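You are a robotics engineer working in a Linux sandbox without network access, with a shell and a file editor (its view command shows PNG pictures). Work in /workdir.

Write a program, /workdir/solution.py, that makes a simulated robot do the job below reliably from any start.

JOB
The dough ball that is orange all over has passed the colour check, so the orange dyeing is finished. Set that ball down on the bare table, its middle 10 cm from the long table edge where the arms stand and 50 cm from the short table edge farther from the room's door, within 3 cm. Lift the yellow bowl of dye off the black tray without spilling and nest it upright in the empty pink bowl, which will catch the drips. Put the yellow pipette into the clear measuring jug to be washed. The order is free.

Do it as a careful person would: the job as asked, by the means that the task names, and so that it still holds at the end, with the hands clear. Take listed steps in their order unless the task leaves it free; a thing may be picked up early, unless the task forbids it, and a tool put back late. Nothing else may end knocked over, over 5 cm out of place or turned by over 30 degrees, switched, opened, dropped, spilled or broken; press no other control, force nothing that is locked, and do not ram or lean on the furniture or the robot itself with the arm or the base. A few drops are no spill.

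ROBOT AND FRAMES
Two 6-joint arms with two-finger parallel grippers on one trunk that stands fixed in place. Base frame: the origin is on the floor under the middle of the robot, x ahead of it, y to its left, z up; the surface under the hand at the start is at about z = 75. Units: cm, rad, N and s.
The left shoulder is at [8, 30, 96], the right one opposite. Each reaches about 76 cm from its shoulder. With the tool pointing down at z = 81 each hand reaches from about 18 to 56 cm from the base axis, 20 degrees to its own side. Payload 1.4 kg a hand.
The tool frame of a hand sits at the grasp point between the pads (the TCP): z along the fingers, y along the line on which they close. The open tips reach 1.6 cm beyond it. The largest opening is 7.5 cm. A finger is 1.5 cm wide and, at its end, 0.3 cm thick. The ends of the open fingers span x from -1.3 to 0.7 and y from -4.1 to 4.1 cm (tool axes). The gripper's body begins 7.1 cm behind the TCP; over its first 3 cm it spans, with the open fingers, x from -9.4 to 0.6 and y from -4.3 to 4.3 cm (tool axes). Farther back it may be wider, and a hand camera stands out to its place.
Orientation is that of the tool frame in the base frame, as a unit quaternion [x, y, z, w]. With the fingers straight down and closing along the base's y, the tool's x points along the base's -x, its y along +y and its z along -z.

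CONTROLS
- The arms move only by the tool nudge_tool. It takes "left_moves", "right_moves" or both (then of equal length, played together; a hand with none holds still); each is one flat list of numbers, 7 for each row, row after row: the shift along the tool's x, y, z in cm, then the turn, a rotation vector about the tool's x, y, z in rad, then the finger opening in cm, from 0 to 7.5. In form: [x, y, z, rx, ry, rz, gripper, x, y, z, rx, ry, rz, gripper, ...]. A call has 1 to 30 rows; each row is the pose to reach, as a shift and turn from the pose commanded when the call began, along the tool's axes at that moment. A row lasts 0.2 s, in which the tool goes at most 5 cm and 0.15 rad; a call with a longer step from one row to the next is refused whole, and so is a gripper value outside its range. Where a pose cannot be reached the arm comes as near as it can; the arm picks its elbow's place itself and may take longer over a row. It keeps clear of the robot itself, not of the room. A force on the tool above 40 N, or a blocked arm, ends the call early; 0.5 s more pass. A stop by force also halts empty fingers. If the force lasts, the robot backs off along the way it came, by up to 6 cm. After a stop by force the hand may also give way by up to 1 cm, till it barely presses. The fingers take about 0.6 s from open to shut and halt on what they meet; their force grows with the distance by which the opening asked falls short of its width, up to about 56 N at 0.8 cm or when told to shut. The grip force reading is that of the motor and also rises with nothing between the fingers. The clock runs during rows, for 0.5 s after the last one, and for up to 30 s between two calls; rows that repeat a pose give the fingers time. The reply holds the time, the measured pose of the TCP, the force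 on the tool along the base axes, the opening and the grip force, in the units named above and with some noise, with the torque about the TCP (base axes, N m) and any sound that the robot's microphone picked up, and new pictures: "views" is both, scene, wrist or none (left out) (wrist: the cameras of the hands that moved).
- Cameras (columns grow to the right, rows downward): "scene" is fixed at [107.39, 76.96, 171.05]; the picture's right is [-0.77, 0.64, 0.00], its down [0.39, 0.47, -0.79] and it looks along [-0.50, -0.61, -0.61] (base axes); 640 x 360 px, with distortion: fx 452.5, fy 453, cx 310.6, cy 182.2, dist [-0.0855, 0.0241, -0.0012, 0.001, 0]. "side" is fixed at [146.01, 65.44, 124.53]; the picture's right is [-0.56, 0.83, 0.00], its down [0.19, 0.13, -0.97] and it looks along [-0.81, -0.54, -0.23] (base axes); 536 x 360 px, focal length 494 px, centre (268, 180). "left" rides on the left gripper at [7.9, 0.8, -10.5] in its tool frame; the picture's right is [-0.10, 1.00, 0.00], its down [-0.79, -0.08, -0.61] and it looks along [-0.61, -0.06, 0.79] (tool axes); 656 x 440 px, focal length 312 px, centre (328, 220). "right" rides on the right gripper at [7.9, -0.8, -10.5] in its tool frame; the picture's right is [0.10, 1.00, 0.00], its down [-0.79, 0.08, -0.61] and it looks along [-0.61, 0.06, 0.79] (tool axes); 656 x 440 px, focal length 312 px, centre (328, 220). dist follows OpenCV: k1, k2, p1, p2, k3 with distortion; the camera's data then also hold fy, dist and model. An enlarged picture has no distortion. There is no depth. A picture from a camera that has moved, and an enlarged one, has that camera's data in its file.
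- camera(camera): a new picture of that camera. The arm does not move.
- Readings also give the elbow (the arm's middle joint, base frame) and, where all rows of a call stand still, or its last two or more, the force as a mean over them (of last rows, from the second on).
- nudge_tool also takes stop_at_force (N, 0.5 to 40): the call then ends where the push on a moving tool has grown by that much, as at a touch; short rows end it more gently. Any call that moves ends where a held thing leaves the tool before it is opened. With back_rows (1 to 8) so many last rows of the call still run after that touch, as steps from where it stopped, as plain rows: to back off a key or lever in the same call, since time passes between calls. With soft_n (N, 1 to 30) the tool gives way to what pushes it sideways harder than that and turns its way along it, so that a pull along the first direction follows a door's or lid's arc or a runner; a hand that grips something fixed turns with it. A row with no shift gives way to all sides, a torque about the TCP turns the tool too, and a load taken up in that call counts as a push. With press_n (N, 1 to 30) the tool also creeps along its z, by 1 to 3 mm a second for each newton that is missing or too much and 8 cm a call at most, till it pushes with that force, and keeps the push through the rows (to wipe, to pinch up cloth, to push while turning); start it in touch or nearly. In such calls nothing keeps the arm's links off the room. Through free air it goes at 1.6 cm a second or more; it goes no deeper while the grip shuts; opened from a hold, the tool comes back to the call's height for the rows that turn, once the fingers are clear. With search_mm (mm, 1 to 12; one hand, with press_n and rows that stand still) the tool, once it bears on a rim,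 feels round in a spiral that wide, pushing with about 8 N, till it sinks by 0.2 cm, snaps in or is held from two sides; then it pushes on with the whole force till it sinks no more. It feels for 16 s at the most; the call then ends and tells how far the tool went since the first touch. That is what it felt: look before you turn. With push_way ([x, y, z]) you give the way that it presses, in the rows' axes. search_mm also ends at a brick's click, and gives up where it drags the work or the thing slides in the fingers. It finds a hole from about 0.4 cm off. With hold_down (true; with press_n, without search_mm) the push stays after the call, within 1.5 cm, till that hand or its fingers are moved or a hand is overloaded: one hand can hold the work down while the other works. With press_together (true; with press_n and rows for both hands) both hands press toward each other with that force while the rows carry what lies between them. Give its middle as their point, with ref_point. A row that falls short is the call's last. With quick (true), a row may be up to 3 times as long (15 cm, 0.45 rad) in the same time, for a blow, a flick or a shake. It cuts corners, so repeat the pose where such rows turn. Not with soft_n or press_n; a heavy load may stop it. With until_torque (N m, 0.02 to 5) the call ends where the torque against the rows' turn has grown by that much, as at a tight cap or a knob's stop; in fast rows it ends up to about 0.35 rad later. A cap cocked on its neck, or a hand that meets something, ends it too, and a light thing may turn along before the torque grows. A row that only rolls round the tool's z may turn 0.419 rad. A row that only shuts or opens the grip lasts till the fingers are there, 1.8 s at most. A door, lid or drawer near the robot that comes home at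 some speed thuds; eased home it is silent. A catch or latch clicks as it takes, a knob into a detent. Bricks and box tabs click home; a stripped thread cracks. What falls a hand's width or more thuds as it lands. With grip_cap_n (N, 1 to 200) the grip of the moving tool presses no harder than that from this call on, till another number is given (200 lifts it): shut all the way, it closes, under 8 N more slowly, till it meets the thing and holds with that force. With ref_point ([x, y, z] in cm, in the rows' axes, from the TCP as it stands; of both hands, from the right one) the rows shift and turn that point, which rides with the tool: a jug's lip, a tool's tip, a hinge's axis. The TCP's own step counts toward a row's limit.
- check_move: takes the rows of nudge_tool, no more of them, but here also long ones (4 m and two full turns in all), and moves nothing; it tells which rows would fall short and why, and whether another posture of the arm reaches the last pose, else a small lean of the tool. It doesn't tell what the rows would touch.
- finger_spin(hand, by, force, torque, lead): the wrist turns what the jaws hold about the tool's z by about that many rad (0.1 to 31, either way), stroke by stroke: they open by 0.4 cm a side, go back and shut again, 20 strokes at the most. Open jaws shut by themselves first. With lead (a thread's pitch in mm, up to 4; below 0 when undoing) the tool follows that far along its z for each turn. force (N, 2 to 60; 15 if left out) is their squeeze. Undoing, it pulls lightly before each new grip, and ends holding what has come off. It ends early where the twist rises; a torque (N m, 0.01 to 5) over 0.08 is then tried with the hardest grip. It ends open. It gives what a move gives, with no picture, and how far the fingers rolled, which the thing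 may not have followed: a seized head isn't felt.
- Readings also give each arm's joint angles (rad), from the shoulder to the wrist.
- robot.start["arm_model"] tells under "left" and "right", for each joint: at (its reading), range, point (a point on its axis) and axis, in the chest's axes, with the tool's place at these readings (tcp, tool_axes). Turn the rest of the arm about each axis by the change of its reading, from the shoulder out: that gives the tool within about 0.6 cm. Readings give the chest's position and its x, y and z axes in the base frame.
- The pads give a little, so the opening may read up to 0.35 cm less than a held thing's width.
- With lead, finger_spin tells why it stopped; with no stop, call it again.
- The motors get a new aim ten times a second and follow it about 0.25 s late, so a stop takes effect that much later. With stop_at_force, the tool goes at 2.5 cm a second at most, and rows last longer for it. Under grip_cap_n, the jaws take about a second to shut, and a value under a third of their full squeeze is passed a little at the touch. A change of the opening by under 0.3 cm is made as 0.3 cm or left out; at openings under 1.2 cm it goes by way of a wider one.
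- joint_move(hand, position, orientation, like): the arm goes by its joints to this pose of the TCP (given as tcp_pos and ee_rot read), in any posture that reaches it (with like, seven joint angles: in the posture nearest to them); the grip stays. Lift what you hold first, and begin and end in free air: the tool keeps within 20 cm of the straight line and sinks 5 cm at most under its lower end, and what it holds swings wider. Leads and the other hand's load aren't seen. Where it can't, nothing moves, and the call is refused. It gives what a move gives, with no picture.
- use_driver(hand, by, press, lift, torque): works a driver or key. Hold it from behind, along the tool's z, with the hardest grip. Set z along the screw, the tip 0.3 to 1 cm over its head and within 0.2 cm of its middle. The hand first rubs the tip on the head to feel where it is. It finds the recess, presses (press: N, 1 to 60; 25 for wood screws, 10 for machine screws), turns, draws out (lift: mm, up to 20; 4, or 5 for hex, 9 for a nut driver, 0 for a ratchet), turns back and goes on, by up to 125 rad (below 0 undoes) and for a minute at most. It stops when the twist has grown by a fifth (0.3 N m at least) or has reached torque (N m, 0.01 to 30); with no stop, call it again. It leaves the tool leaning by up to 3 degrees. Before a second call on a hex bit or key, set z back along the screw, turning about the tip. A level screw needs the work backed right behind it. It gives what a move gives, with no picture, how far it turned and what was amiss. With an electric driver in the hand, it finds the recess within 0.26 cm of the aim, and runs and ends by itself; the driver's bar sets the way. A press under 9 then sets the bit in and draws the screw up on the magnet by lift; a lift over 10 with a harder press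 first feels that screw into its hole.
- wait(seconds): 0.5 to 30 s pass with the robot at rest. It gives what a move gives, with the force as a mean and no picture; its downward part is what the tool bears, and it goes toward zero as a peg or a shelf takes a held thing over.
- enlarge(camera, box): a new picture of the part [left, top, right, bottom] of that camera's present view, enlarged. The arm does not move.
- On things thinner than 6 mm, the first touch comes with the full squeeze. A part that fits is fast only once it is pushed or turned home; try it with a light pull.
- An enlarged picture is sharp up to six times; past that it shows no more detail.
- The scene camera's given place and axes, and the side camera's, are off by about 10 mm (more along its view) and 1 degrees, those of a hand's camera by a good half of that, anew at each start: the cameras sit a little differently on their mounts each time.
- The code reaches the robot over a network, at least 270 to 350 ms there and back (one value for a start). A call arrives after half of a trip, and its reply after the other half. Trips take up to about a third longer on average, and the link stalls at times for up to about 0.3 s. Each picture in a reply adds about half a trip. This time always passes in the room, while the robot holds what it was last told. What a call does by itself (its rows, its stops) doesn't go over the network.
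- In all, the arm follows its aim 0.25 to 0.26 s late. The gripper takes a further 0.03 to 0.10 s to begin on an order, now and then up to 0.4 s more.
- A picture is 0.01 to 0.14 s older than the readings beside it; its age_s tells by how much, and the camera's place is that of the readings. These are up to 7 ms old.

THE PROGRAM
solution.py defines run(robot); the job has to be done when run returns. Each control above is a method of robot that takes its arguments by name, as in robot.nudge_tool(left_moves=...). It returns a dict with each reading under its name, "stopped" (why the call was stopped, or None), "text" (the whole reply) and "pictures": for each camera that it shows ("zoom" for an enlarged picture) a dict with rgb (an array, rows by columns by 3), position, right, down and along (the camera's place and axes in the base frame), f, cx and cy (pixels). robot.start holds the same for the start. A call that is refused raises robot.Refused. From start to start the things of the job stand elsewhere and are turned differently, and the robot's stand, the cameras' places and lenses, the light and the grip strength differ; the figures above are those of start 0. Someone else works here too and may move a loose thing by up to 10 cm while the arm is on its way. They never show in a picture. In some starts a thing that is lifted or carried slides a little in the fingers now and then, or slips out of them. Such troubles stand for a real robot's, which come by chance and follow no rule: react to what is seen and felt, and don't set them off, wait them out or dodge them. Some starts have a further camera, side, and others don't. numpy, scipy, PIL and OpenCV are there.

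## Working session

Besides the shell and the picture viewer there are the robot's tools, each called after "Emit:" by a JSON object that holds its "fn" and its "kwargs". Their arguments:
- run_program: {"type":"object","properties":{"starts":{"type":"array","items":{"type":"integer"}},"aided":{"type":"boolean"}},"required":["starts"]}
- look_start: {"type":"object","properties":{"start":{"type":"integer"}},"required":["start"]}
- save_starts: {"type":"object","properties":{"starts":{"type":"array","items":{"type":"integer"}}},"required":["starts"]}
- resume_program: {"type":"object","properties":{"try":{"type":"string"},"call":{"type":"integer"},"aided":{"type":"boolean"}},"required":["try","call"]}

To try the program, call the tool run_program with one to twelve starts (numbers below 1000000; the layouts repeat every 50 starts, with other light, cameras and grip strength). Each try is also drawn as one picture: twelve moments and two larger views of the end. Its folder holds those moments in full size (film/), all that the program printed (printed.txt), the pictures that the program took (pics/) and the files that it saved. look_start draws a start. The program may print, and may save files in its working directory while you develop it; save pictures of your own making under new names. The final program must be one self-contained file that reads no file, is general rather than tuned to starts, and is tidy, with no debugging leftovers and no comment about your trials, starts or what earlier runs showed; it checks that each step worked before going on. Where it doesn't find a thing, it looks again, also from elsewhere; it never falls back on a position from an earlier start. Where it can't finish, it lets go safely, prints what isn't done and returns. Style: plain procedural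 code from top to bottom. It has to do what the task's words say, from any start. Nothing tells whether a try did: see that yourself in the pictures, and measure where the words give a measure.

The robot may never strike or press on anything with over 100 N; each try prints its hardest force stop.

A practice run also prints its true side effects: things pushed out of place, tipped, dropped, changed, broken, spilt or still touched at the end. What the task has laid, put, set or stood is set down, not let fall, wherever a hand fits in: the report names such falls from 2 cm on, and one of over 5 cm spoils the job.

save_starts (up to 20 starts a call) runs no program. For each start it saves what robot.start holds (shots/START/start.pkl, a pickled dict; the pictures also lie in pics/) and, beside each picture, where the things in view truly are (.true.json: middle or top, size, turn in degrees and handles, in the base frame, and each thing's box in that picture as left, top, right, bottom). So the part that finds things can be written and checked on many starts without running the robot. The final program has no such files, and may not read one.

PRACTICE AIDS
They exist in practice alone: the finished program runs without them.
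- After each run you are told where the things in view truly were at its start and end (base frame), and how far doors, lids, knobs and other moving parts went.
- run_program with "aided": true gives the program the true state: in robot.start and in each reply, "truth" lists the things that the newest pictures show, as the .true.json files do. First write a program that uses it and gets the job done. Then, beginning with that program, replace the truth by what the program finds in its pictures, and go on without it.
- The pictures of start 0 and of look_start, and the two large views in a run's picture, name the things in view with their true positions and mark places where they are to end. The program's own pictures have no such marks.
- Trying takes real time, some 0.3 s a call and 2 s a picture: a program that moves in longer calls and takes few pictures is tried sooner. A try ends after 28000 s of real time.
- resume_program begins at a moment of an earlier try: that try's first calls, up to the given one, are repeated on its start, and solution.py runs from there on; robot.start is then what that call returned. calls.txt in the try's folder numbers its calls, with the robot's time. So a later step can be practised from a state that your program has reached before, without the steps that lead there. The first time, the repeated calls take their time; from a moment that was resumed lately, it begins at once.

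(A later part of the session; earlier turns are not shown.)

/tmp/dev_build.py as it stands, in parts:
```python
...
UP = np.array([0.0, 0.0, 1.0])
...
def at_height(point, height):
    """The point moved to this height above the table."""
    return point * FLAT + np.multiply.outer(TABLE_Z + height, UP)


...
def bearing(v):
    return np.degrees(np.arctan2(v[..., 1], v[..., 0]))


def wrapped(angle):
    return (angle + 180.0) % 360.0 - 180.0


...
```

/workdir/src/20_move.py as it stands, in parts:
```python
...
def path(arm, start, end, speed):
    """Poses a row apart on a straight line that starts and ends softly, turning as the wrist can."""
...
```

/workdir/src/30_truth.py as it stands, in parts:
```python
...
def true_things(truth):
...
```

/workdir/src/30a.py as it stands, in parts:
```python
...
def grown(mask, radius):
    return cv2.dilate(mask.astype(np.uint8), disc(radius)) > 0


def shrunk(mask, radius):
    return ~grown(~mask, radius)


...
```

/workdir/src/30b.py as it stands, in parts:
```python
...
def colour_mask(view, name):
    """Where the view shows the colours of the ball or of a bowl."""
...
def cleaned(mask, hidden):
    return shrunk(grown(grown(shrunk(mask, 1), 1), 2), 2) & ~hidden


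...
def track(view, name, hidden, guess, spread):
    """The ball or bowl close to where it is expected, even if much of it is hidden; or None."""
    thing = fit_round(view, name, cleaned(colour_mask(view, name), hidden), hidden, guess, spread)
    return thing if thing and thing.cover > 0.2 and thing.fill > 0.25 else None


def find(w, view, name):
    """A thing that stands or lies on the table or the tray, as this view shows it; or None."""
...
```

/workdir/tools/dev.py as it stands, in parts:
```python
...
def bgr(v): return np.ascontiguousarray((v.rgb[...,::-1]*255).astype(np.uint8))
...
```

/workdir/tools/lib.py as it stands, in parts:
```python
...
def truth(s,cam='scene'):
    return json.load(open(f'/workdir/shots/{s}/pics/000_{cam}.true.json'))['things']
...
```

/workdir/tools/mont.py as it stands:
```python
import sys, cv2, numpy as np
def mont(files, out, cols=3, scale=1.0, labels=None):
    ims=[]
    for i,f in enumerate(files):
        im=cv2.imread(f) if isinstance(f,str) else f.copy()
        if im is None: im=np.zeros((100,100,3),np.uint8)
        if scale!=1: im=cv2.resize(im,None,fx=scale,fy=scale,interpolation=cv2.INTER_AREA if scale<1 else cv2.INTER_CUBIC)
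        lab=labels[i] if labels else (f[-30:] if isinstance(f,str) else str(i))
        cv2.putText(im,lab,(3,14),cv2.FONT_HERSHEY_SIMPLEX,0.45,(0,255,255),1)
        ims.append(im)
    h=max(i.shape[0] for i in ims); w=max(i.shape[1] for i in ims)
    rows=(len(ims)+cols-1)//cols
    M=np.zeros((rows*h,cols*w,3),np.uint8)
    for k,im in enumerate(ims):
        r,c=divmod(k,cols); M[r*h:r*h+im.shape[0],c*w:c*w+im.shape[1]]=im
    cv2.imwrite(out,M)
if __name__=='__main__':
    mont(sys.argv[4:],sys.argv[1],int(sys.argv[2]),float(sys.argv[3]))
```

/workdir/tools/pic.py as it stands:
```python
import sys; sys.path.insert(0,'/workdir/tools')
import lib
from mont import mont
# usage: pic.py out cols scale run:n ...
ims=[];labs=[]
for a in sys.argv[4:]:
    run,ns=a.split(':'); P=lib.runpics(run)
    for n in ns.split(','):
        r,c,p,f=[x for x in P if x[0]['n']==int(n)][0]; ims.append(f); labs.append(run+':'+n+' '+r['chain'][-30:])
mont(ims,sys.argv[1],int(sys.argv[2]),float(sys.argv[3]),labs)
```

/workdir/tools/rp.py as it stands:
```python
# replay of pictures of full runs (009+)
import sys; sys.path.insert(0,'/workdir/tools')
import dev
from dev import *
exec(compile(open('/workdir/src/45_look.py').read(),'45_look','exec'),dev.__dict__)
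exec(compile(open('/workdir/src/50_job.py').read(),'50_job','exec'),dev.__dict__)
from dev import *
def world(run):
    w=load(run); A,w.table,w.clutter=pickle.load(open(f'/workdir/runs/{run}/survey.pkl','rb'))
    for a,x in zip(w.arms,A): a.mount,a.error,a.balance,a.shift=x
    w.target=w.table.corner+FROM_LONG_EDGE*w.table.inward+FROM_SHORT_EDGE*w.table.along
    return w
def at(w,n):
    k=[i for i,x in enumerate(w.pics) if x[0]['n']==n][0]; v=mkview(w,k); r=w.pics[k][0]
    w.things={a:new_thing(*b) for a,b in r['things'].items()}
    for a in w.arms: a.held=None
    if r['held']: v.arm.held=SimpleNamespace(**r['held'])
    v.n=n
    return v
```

```bash
cd /workdir; cat > tools/bowl.py <<'E'
import sys,re,glob,numpy as np
np.set_printoptions(precision=1,suppress=True,linewidth=200)
def vec(s): return np.array([float(x) for x in s.split()])
for d in sorted(x for a in sys.argv[1:] for x in glob.glob('/workdir/runs/%s*'%a)):
    on=False; T={}; out=[]; name=''
    for l in open(d+'/log.txt'):
        if 'PLAN_BOWL' in l: on=True
        m=re.match(r'\s+TRUE (yellow|pink) \[(.*?)\] (\S+) ?(\S*)',l)
        if m:
            c=vec(m[2]); old=T.get(m[1]); T[m[1]]=(c,float(m[3]))
            if on and old is not None:
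                dy=(float(m[3])-old[1]+180)%360-180; dd=np.linalg.norm((c-old[0])[:2])
                out.append('%s(%s%s z%.1f%s)'%(m[1][0].upper(),'%.1f'%dd if dd<3 else '-',' y%+.0f'%dy if abs(dy)>3 else '',c[2],' t'+m[4] if m[4] else ''))
        m=re.match(r'\d+ \S+ l \S*?(\w+)>(\w+) \d+ .* t(\d+) r(\S+) F.* gap (\S+) (\S+)',l)
        if m and on and 'handle_bowl' in l:
            k={'grip':'G%s/%s'%(m[5],m[6]),'lift_bowl':'lift t%s r%s'%(m[3],m[4]),'nest_bowl':{'travel':'tr','move':'dn','relax':'rx%s/%s'%(m[5],m[6])}.get(m[2]),'back_off':{'set_fingers':'open','move':'back'}.get(m[2]),'rise':'up'}.get(m[1])
            if k: out.append('|'+k)
    print(d.split('/')[-1][:3]+'_'+d.split('start')[1],' '.join(out))
E
python3 tools/bowl.py 011 012
```

```text
011_1 |G0.39/23.3 |G0.39/23.5 |lift t26 r-58 Y(0.3 z79.3 t1) |tr Y(- z85.3 t1) |tr Y(- z86.3 t2) Y(0.4 z85.6 t1) |dn Y(0.1 z81.7 t1) |dn Y(0.1 z80.0 t1) |rx0.39/23.2 Y(0.3 z79.9 t1) P(0.3 z77.8 t1) |open Y(0.1 z79.6) |back |up
011_10 |G0.4/22.5 Y(0.5 y-6 z78.1 t1) |G0.4/21.8 |lift t31 r-57 Y(0.4 z79.5 t2) |tr Y(- z85.3 t2) |tr Y(- z86.3 t3) Y(0.6 z85.5 t3) |dn Y(0.6 z81.9 t3) |dn Y(0.1 z80.1 t3) |rx0.32/18.4 Y(0.2 z79.9 t3) |open Y(0.2 y+11 z79.3) P(0.3 y+9 z77.7) |back |up
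011_12 |G0.43/8.8 Y(0.3 z78.1 t1) |G0.36/57.9 |lift t23 r-59 Y(0.7 z79.5 t1) |tr Y(- z85.3 t1) |tr Y(- z86.3 t2) Y(0.6 z85.9 t2) |dn Y(0.4 z82.1 t2) |dn Y(0.0 z80.5 t2) |rx0.36/58.0 Y(0.6 z80.1 t1) |open Y(0.0 y+4 z79.3) P(0.3 z77.7) |back |up
011_13 |G0.46/7.7 Y(0.5 z78.1) |G0.42/54.7 |lift t28 r-57 Y(0.6 z79.1) |tr Y(- z85.6) |tr Y(- z86.3 t2) Y(0.2 z85.7 t2) |dn Y(0.3 z82.1 t1) |dn Y(0.1 z80.8 t2) |rx0.42/53.6 Y(0.4 z80.5 t1) P(0.4 z77.7) |open Y(0.2 y-6 z80.0 t2) P(0.3 y-4 z77.7) |back Y(0.5 z79.6) P(0.5 z77.7) |up
011_3 |G0.39/5.1 Y(0.9 y-9 z78.1) |G0.39/5.0 |lift t34 r-61 Y(0.7 z78.8 t2) |tr Y(- z85.0 t2) |tr Y(- z86.1) Y(0.3 z85.5) |dn Y(0.4 z82.0) |dn Y(0.1 z80.3 t1) P(0.4 z77.7) |rx0.39/5.6 Y(0.4 z80.0 t2) P(0.5 z77.8 t1) |open Y(0.1 z79.4) |back |up
011_4 |G0.48/8.0 |G0.42/58.1 |lift t27 r-57 Y(0.5 y-5 z78.1 t1) |tr Y(- z83.6 t1) |tr Y(- z84.6 t2) Y(0.1 z84.1 t2) |dn Y(0.5 z81.6 t1) |dn Y(0.2 z79.6 t2) P(0.8 z77.8 t1) |rx0.32/58.1 |open |back |up
011_7 |G0.46/8.7 Y(0.8 y-10 z78.1 t2) |G0.4/59.0 |lift t42 r-45 Y(0.7 z78.6) |tr Y(- z84.7 t2) |tr Y(- z86.1 t2) Y(0.4 z85.7 t2) |dn Y(0.4 z81.9 t2) P(0.3 z77.7) |dn Y(0.1 z80.6 t2) P(0.5 y-5 z77.8) |rx0.4/59.0 |open Y(0.3 z79.3) P(0.3 z77.7) |back |up
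011_8 |G0.38/7.6 Y(0.8 y-8 z78.2 t2) |G0.34/53.8 |lift t31 r-44 Y(0.8 z78.9 t2) |tr Y(- z85.7 t2) |tr Y(- z86.4 t2) Y(0.1 z86.0 t2) |dn Y(0.1 z82.3 t3) |dn Y(0.0 z80.5 t2) |rx0.34/54.1 Y(0.6 z80.1 t2) P(0.4 z77.7) |open Y(0.0 z79.5) |back |up
012_13 |G0.48/7.8 Y(0.4 z78.0) |G0.42/53.9 |lift t28 r-56 Y(0.2 z79.6) |tr Y(- z85.6) |tr Y(- z86.6 t1) Y(0.4 z85.6 t1) |dn Y(0.4 z82.2 t1) |dn Y(0.1 z80.9 t1) |rx0.42/53.8 Y(0.3 z80.7) |open Y(0.1 z79.6) |back |up
012_14 |G0.46/7.4 Y(0.2 z78.2 t3) |G0.38/54.6 |lift t21 r-52 Y(0.3 z79.9 t2) |tr Y(- z85.2 t3) |tr Y(- z86.3 t9) Y(0.6 z85.7 t9) |dn Y(0.3 z82.1 t9) |dn Y(0.1 z80.4 t9) P(0.4 z77.7) |rx0.3/55.0 Y(0.2 z80.2 t9) |open Y(0.6 z79.8 t3) P(0.7 y+4 z77.7) |back Y(0.2 z79.3) P(0.3 z77.7) |up
012_15 |G0.42/21.9 Y(1.0 y-11 z78.2 t2) |G0.42/21.6 |lift t24 r-59 Y(0.5 z79.4 t2) |tr Y(- y+5 z85.3 t1) |tr Y(- z85.8 t2) Y(0.4 z85.0 t1) |dn Y(0.1 z82.1 t1) |dn Y(0.2 z79.5) |rx0.27/13.6 |open |back |up
012_16 |G0.63/25.6 Y(1.1 y+4 z78.1) |G0.63/25.5 |lift t20 r-49 Y(0.1 z79.4 t1) |tr Y(- z86.0 t1) |tr Y(- z86.5 t1) Y(0.2 z85.9) |dn Y(0.1 z82.3) |dn Y(0.3 z81.1 t1) |rx0.63/25.3 |open Y(0.1 z79.5) |back |up
012_18 |G0.46/6.9 Y(0.9 y-9 z78.3 t5) |G0.46/7.0 |lift t40 r-41 Y(0.7 z78.8 t3) |tr Y(- z85.2 t3) |tr Y(- z85.8 t4) Y(0.2 z85.5 t5) |tr Y(1.1 z85.3 t4) Y(0.2 z84.9 t5) |dn Y(0.1 z81.0 t5) P(0.4 z77.7) |dn Y(0.2 z80.5 t5) P(0.3 z77.7) |rx0.46/7.3 Y(0.3 z80.3 t4) |open Y(0.7 z79.9 t2) P(0.7 z77.7) |back Y(0.8 z79.5 t3) P(0.9 z77.9 t3) |up Y(2.2 y+6 z79.3) P(2.2 y+6 z77.7)
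012_19 |G0.5/7.7 Y(0.4 z78.1 t1) |G0.45/55.9 |lift t21 r-56 Y(0.4 z79.7 t1) |tr Y(- z85.8 t2) |tr Y(- z86.5 t2) Y(0.2 z85.8 t2) |dn Y(0.1 z82.1 t2) |dn Y(0.0 z80.6 t2) |rx0.44/56.7 Y(0.3 z80.3 t1) P(0.4 z77.8 t1) |open |back Y(0.9 y-6 z80.2 t12) P(1.1 y-4 z78.4 t11) |up Y(0.2 z79.6) P(0.6 z77.7)
012_2 |G0.51/8.2 Y(0.4 y+5 z78.1 t1) |G0.48/59.6 |lift t17 r-55 Y(0.2 z79.6 t1) |tr Y(- z85.5 t1) Y(- y-5 z78.0) |tr Y(- y+5 z86.4 t2) Y(0.1 z85.9 t2) |dn Y(0.2 z82.2 t1) |dn Y(0.0 z80.3 t1) P(0.3 z77.7) |rx0.48/59.3 Y(0.2 z80.1 t1) |open Y(0.0 z79.6) |back |up
012_22 |G0.48/7.8 Y(0.9 y-11 z78.1 t1) |G0.44/51.5 |lift t44 r-47 Y(0.6 z78.6) |tr Y(- z83.6 t9) |tr Y(- z84.3 t8) Y(0.4 z83.8 t7) Y(0.3 z83.6 t7) |dn Y(0.4 z80.3 t7) P(0.8 z77.7) |dn Y(0.8 z79.8 t5) P(0.8 z77.8 t1) |rx0.3/51.0 |open Y(0.9 y-9 z79.3) P(0.9 y-9 z77.7) |back |up
012_25 |G0.49/9.5 Y(0.8 y-9 z78.1 t1) |G0.49/9.2 |lift t42 r-47 Y(0.7 z78.8 t1) |tr Y(- z85.1 t1) |tr Y(- z85.9) Y(0.4 z85.8 t1) |dn Y(0.2 z81.9 t1) |dn Y(0.1 z80.5 t1) P(0.6 z77.7) |rx0.49/9.5 Y(0.5 z80.1 t1) P(0.7 z77.9 t3) |open Y(0.2 z79.6) |back |up
012_26 |G0.51/7.2 Y(0.5 y+5 z78.1 t1) |G0.48/52.0 |lift t15 r-51 Y(0.2 z79.9 t1) |tr Y(- z85.6 t1) |tr Y(- z86.5 t1) Y(0.5 z85.6 t2) |dn Y(0.1 z82.0 t2) |dn Y(0.1 z80.4 t2) |rx0.48/53.0 Y(0.2 z80.2 t1) |open Y(0.3 z79.6) P(0.3 y-4 z77.7) |back |up
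012_34 |G0.48/8.5 Y(0.7 y-8 z78.1) |G0.42/56.5 |lift t44 r-44 Y(0.7 z78.5 t1) |tr Y(- z84.6 t1) |tr Y(- z85.8 t3) Y(0.6 z85.3 t3) |dn Y(0.4 z81.8 t3) |dn Y(0.1 z80.3 t3) P(0.5 z77.7) |rx0.42/57.3 Y(0.3 z80.1 t2) P(0.4 z77.7) |open Y(0.5 z79.9 t1) P(0.6 z77.7) |back Y(0.6 y+22 z79.3 t1) P(0.8 y+22 z77.8 t1) |up
012_7 |G0.48/7.5 Y(0.9 y-10 z78.0) |G0.48/7.2 |lift t43 r-46 Y(0.6 z78.7 t2) |tr Y(- z84.2 t4) |tr Y(- z85.6 t1) Y(0.4 z85.1 t1) Y(0.4 z85.0 t1) |dn Y(0.1 z81.5 t1) |dn Y(0.2 z80.2 t1) P(0.6 z77.7) |rx0.49/7.9 |open Y(0.6 y+4 z80.0 t3) P(0.5 z77.7) |back Y(0.4 z79.6) P(0.6 z77.7) |up
```

```bash
cd /workdir; python3 tools/pic.py /tmp/a.png 3 0.75 012_start15:92,96,104 012_start18:134,141,149 012_start34:110,114,122
```

```text
(no output)
```

View /tmp/a.png

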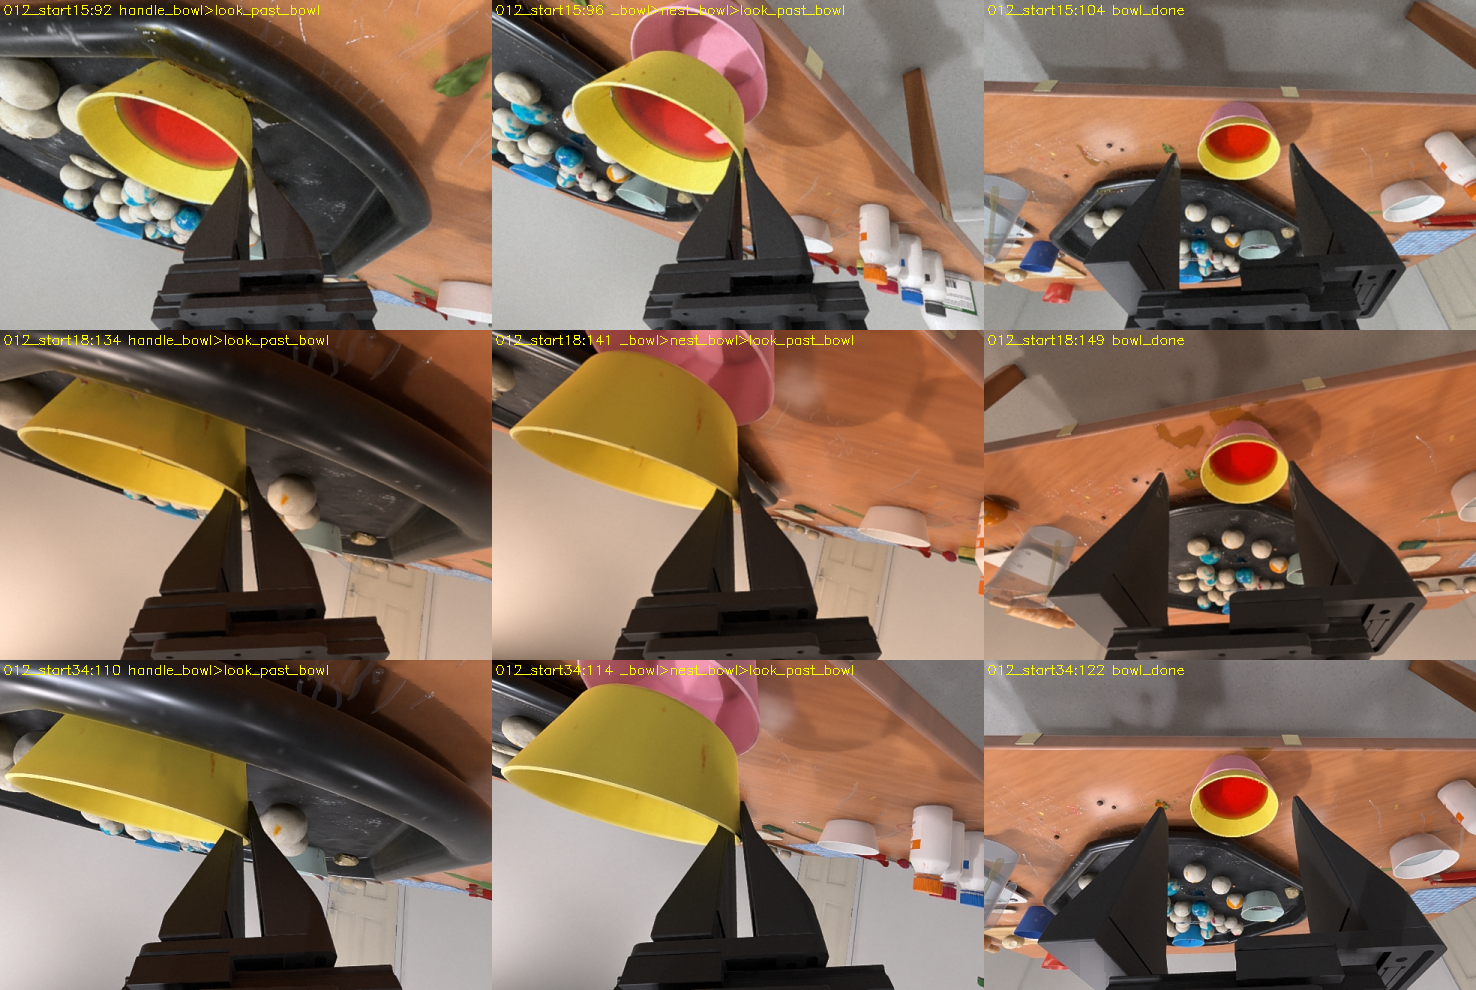

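```bash
cd /workdir; cat > /tmp/t4.py <<'E'
import sys; sys.path.insert(0,'/workdir/tools')
from rp import *
import dev
ims=[]
def draw(v,t,name='yellow'):
    im=bgr(v); m=cleaned(colour_mask(v,name),v.hidden)
    cv2.drawContours(im,cv2.findContours(m.astype(np.uint8),cv2.RETR_LIST,cv2.CHAIN_APPROX_NONE)[0],-1,(255,0,0),1)
    if t: cv2.drawContours(im,cv2.findContours(t.silhouette.astype(np.uint8),cv2.RETR_LIST,cv2.CHAIN_APPROX_NONE)[0],-1,(0,255,0),1)
    return im
for run in sorted(os.path.basename(x) for x in glob.glob('/workdir/runs/01[12]_*')):
    w=world(run); o=[]
    for r,c,p,f in w.pics:
        if 'handle_bowl>close_in' in r['chain']:
            v=at(w,r['n']); t=find(w,v,'yellow'); T=true_things(r['truth'])['yellow']; o.append('%s c%.2f'%((t.middle-T.middle).round(1),t.cover))
            if run=='012_start15': ims.append(draw(v,t))
        if 'look_past_bowl' in r['chain']:
            v=at(w,r['n']); h=v.arm.held; g=v.tcp+v.frame@h.middle
            t=track(v,'yellow',v.hidden,g,(0.6,0.8,6.0)); tt=[x for x in r['truth'] if x['name']=='plastic bowl' and x['size'][0]>11.75 and x['centre'][2]>78.05]
            o.append('| t%.0f@%.0f/%s c%.2f %s'%(np.degrees(np.arccos(t.axis[2])),wrapped(bearing(t.axis)-bearing(g-v.tcp)),tt[0].get('tilt') if tt else '?',t.cover,(t.middle+2.72*t.axis-tt[0]['centre']).round(1) if tt else '') if t else '| none')
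            if run in('012_start22','012_start14') : ims.append(draw(v,t))
    print(run[2:3],run[9:],*o,flush=True)
mont(ims[:6],'/tmp/a.png',3,0.75)
E
python3 /tmp/t4.py | sed 's/  */ /g'
```

```text
1 1 [ 0. -0.2 0.2] c1.00 [-0. -0.3 0.1] c0.89 | t3@-169/1 c0.44 [-0. -0.3 0. ] | t2@29/1 c0.50 [-0. -0.1 0. ]
1 10 [ 0.2 -0.2 0.4] c0.78 [ 0.1 -0.3 0.4] c0.61 | t3@-152/2 c0.67 [ 0. -0.2 0.3] | t3@13/3 c0.50 [-0.2 -0.3 0.4]
1 12 [-0.1 -0.2 0.1] c1.00 [-0.2 -0.2 -0. ] c0.89 | t3@-174/1 c0.50 [ 0.1 -0.3 -0.2] | t1@-180/2 c0.44 [ 0.1 -0.3 -0.1]
1 13 [ 0.1 -0.3 0.1] c0.89 [ 0.1 -0.3 0.1] c1.00 | t4@-179/0 c0.61 [ 0. -0.3 0.1] | t3@29/2 c0.44 [-0. -0.2 0.4]
1 3 [-0.3 -0.1 0.2] c0.78 [-0.2 -0.2 -0. ] c0.61 | t1@-167/2 c0.39 [ 0. -0.2 -0.2] | t7@18/0 c0.56 [-0.2 -0.3 0.3]
1 4 [-0.2 -0.3 0.2] c0.94 [-0.2 -0.3 0.1] c0.89 | t11@-116/1 c0.50 [-0.7 -0.8 -0.2] | t2@-11/2 c0.50 [-0.1 -0.1 0.3]
1 7 [ 0. -0. 0.] c0.44 [-0.1 -0.1 0.1] c0.33 | t4@-179/0 c0.28 [ 0.1 -0.2 0.1] | t4@52/2 c0.39 [-0.2 -0.1 0.4]
1 8 [-0.3 -0.2 -0.1] c0.78 [-0.3 -0.3 -0.1] c0.67 | t4@158/2 c0.50 [-0.2 -0.4 -0.4] | t4@60/2 c0.44 [-0.3 -0.2 0.3]
2 13 [ 0.2 -0.4 0.2] c0.94 [ 0.1 -0.5 0.1] c0.89 | t2@-176/0 c0.61 [ 0.4 -0.5 0.2] | t2@34/1 c0.44 [ 0.2 -0.4 -0. ]
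2 14 [-0.2 -0.2 0. ] c1.00 [-0.3 -0.2 -0. ] c0.94 | t4@161/2 c0.61 [-0.2 -0.3 -0.1] | t7@106/9 c0.44 [-0.1 -0.1 -0.1]
2 15 [-0.2 -0.3 0.1] c0.78 [-0.7 -0.8 0.2] c0.50 | t4@-164/2 c0.56 [-0.2 -0.4 -0.2] | t5@40/1 c0.50 [-0.1 -0.2 0.3]
2 16 [ 0.3 -0.1 0.3] c0.94 [ 0.3 -0.2 0.2] c0.78 | t2@150/1 c0.72 [ 0.4 -0.2 0.3] | t2@142/0 c0.78 [ 0.2 -0.1 -0.3]
2 18 [-0.1 -0.3 0.3] c0.67 [-0.1 -0.3 0.3] c0.56 | t6@-166/3 c0.28 [ 0. -0.3 0.3] | t1@16/5 c0.50 [-0.2 -0. 0.6] | t2@54/5 c0.50 [-0.4 -0.1 0.6]
2 19 [-0.2 -0.2 0. ] c1.00 [-0.2 -0.2 -0.1] c1.00 | t3@-172/1 c0.72 [-0.1 -0.3 -0.1] | t3@-161/2 c0.67 [ 0.1 -0.1 -0.4]
2 2 [-0.3 -0.3 0.1] c1.00 [-0.2 -0.3 0. ] c0.89 | t2@122/1 c0.72 [-0.2 -0.3 0.2] | t3@155/2 c0.78 [-0.2 -0.2 -0.2]
2 22 [-0.1 -0.1 -0. ] c0.50 [-0.2 -0.3 -0. ] c0.39 | t2@-161/0 c0.28 [ 0. -0.4 0. ] | t9@56/7 c0.39 [-0. -0.3 0.1]
2 25 [-0.1 -0.2 -0. ] c0.67 [-0.1 -0.3 -0. ] c0.61 | t1@-167/1 c0.22 [ 0. -0.3 -0.1] | t5@27/1 c0.39 [-0. -0.4 -0.1]
2 26 [-0.3 -0.1 0.2] c0.94 [-0.2 -0.1 0.2] c0.89 | t3@140/1 c0.72 [-0.1 -0.1 0.2] | t3@167/2 c0.72 [ 0.1 -0.1 -0.1]
2 34 [ 0.1 -0.1 0.3] c0.78 [ 0.1 -0.2 0.4] c0.61 | t2@173/1 c0.28 [ 0.1 -0.2 0.4] | t4@-15/3 c0.39 [-0.3 -0.1 0.5]
2 7 [-0.1 -0. 0.1] c0.61 [-0.2 -0.2 0.1] c0.39 | t1@-162/2 c0.28 [-0.1 -0.3 0.1] | t6@16/1 c0.44 [-0.3 -0. 0.5]
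```

View /tmp/a.png

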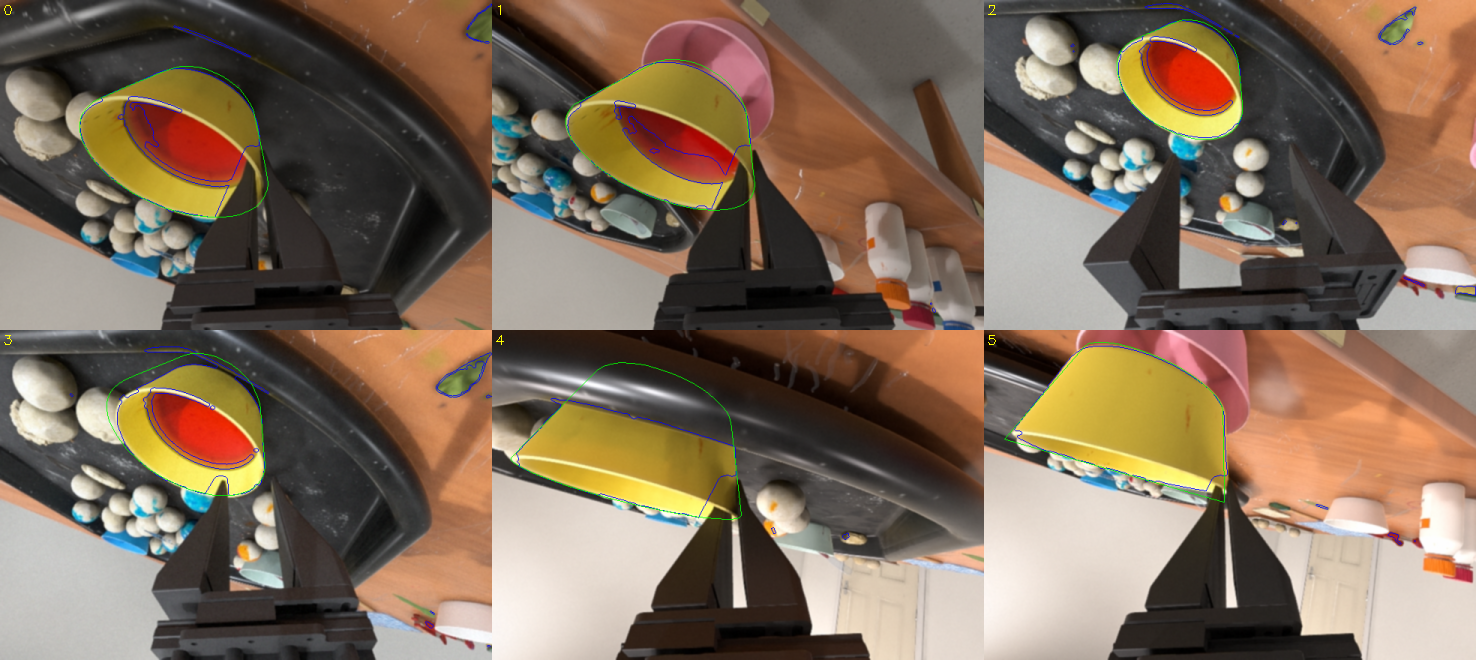

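```bash
cd /workdir; python3 - <<'E'
import sys; sys.path.insert(0,'/workdir/tools')
import lib
print([(t['size'],t['centre']) for t in lib.truth(0,'scene') if 'bowl' in t['name']])
E
cat > /tmp/t5.py <<'E'
import sys; sys.path.insert(0,'/workdir/tools')
from rp import *
import dev
def cl(mask, hidden): return shrunk(grown(grown(shrunk(mask, R), R), 2), 2) & ~hidden
dev.cleaned=cl
for run in sorted(os.path.basename(x) for x in glob.glob('/workdir/runs/01[12]_*')):
    w=world(run); o=[]
    for r,c,p,f in w.pics:
        if 'handle_bowl>close_in' in r['chain']:
          for R in (3,):
            v=at(w,r['n']); t=find(w,v,'yellow'); T=true_things(r['truth'])['yellow']; o.append('%s c%.2f'%((t.middle-T.middle).round(1),t.cover))
        if 'nest_bowl>look_past_bowl' in r['chain']:
            R=3; v=at(w,r['n']); h=v.arm.held; g=v.tcp+v.frame@h.middle
            t=track(v,'yellow',v.hidden,g,(0.4,0.6,2.0)); tt=[x for x in r['truth'] if x['name']=='plastic bowl' and x['size'][0]>11.75 and x['centre'][2]>78.05]
            tp=[x for x in r['truth'] if x['name']=='plastic bowl' and x['size'][0]<11.75 and x['centre'][2]<78.05]
            o.append('| Y c%.2f %s'%(t.cover,(t.middle+2.72*t.axis-tt[0]['centre']).round(1)))
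            hid=v.hidden|grown(t.silhouette,6); q=track(v,'pink',hid,at_height(w.things['pink'].middle,0),(1.0,0.8,0.5))
            o.append('P c%.2f %s camz %.0f'%(q.cover,(q.middle+2.7*UP-tp[0]['centre']).round(1),v.position[2]-75) if q else 'P none')
    print(run[2:3],run[9:],*o,flush=True)
E
python3 /tmp/t5.py | sed 's/  */ /g'
```

```text
[([11.9, 11.7, 5.5], [66.0, 9.0, 78.0]), ([11.6, 11.4, 5.5], [46.2, 30.7, 77.7]), ([22.0, 21.7, 10.5], [57.0, -54.0, 80.2])]
1 1 [ 0.1 -0.3 0.1] c0.89 [-0. -0.3 0.1] c0.83 | Y c0.39 [ 0. -0. -0.1] P c0.61 [ 0.4 0.2 -0.5] camz 19
1 10 [ 0.2 -0.2 0.4] c0.78 [ 0. -0.4 0.5] c0.78 | Y c0.33 [-0.1 -0.2 0.2] P c0.39 [ 0.4 -0.1 -0.3] camz 17
1 12 [-0.1 -0.2 0. ] c0.83 [-0.2 -0.2 -0. ] c0.67 | Y c0.44 [ 0. -0.3 -0.1] P c0.61 [ 0.2 -0.1 -0.4] camz 19
1 13 [ 0.3 -0.3 0. ] c0.89 [ 0.1 -0.3 0.1] c0.83 | Y c0.39 [ 0.2 -0.2 0.1] P c0.61 [ 0.4 -0. -0.2] camz 18
1 3 [-0.1 -0.1 0. ] c0.72 [-0.1 -0.2 -0.1] c0.83 | Y c0.28 [ 0.1 -0.3 -0.2] P c0.50 [ 0.4 -0.1 -0.5] camz 17
1 4 [-0.1 -0.3 0.1] c1.00 [-0.2 -0.3 0. ] c0.94 | Y c0.50 [-0.1 -0.1 0.1] P c0.61 [ 0.9 0.2 -1.1] camz 19
1 7 [ 0. -0. 0.] c0.44 [-0.1 -0.1 0.1] c0.33 | Y c0.39 [ 0.1 -0.2 0.3] P c0.39 [ 0.4 -0.1 -0.3] camz 15
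1 8 [-0.2 -0.2 -0.1] c0.78 [-0.3 -0.3 -0.1] c0.61 | Y c0.28 [-0.1 -0.1 -0.1] P c0.39 [ 0.3 -0.2 -0.4] camz 17
2 13 [ 0.3 -0.4 0.1] c0.94 [ 0.1 -0.5 0.1] c0.78 | Y c0.39 [ 0.3 -0.4 -0.2] P c0.61 [ 0.4 -0.2 -0.3] camz 18
2 14 [-0.2 -0.2 0. ] c1.00 [-0.3 -0.2 -0. ] c0.94 | Y c0.50 [-0. -0. -0.] P c0.67 [ 0.2 0.1 -0.4] camz 21
2 15 [-0.1 -0.2 0. ] c0.72 [-0.2 -0.4 0. ] c0.72 | Y c0.50 [ 0.1 -0.1 -0.1] P c0.61 [ 0.5 0.1 -0.5] camz 20
2 16 [ 0.7 -0.4 -0. ] c0.89 [ 0.3 -0.2 0.2] c0.72 | Y c0.83 [ 0.3 -0.1 -0.3] P c0.61 [ 0.3 0. -0.3] camz 20
2 18 [-0. -0.3 0.3] c0.67 [-0.1 -0.3 0.3] c0.50 | Y c0.50 [-0.1 -0. 0.5] P c0.33 [ 0.4 -0.3 -0.1] camz 15 | Y c0.50 [-0.4 -0.1 0.6] P c0.33 [ 0.6 -0.3 -0.4] camz 14
2 19 [-0.2 -0.2 -0. ] c1.00 [-0.2 -0.2 -0.1] c0.94 | Y c0.72 [ 0. -0.1 -0.3] P c0.67 [ 0.2 -0. -0.6] camz 21
2 2 [-0.2 -0.3 0. ] c1.00 [-0.2 -0.3 0. ] c0.94 | Y c0.72 [-0.2 -0.2 -0.1] P c0.61 [-0. -0.2 -0.5] camz 22
2 22 [-0.1 -0.1 -0. ] c0.50 [-0.2 -0.3 -0.1] c0.44 | Y c0.22 [ 0.1 -0.2 -0. ] P c0.33 [ 0.9 -0.1 -0.9] camz 14
2 25 [-0.1 -0.2 -0.1] c0.78 [-0.1 -0.3 -0. ] c0.67 | Y c0.39 [ 0. -0.4 -0.1] P c0.39 [ 0.3 -0.3 -0.5] camz 15
2 26 [-0.2 -0.2 0.2] c0.83 [-0.1 -0.1 0.2] c0.83 | Y c0.72 [ 0.1 -0.1 0. ] P c0.56 [ 0.3 -0.1 -0.3] camz 23
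2 34 [ 0.1 -0.1 0.3] c0.72 [ 0. -0.2 0.4] c0.56 | Y c0.39 [-0.1 -0.1 0.4] P c0.39 [ 0.3 -0.2 -0.2] camz 15
2 7 [-0.1 -0. 0.1] c0.61 [-0.2 -0.2 0.1] c0.33 | Y c0.22 [-0. -0. -0.1] P c0.28 [ 0.1 -0.1 -0.1] camz 15
```

```bash
cd /workdir; cat > tools/moves.py <<'E'
import sys,re,glob,numpy as np
def vec(s): return np.array([float(x) for x in s.split()])
for d in sorted(x for a in sys.argv[1:] for x in glob.glob('/workdir/runs/%s*'%a)):
    T={}; last=''; gap={'l':7.5,'r':7.5}
    for l in open(d+'/log.txt'):
        m=re.match(r'(\d+) \S+ ([lr]) (\S+) .* gap (\S+)',l)
        if m: last=m[1]+' '+m[3]
        m=re.match(r'\s+TRUE (.*?) \[(.*?)\] (\S+)',l)
        if m:
            c=vec(m[2]); o=T.get(m[1]); T[m[1]]=c
            if o is not None and np.linalg.norm((c-o)[:2])>2 and abs(c[2]-o[2])<0.35 and not re.search('set_down|stand_in|nest',last): print(d.split('/')[-1],last,m[1],o,c)
E
python3 tools/moves.py 009 011 012
```

```text
(no output)
```

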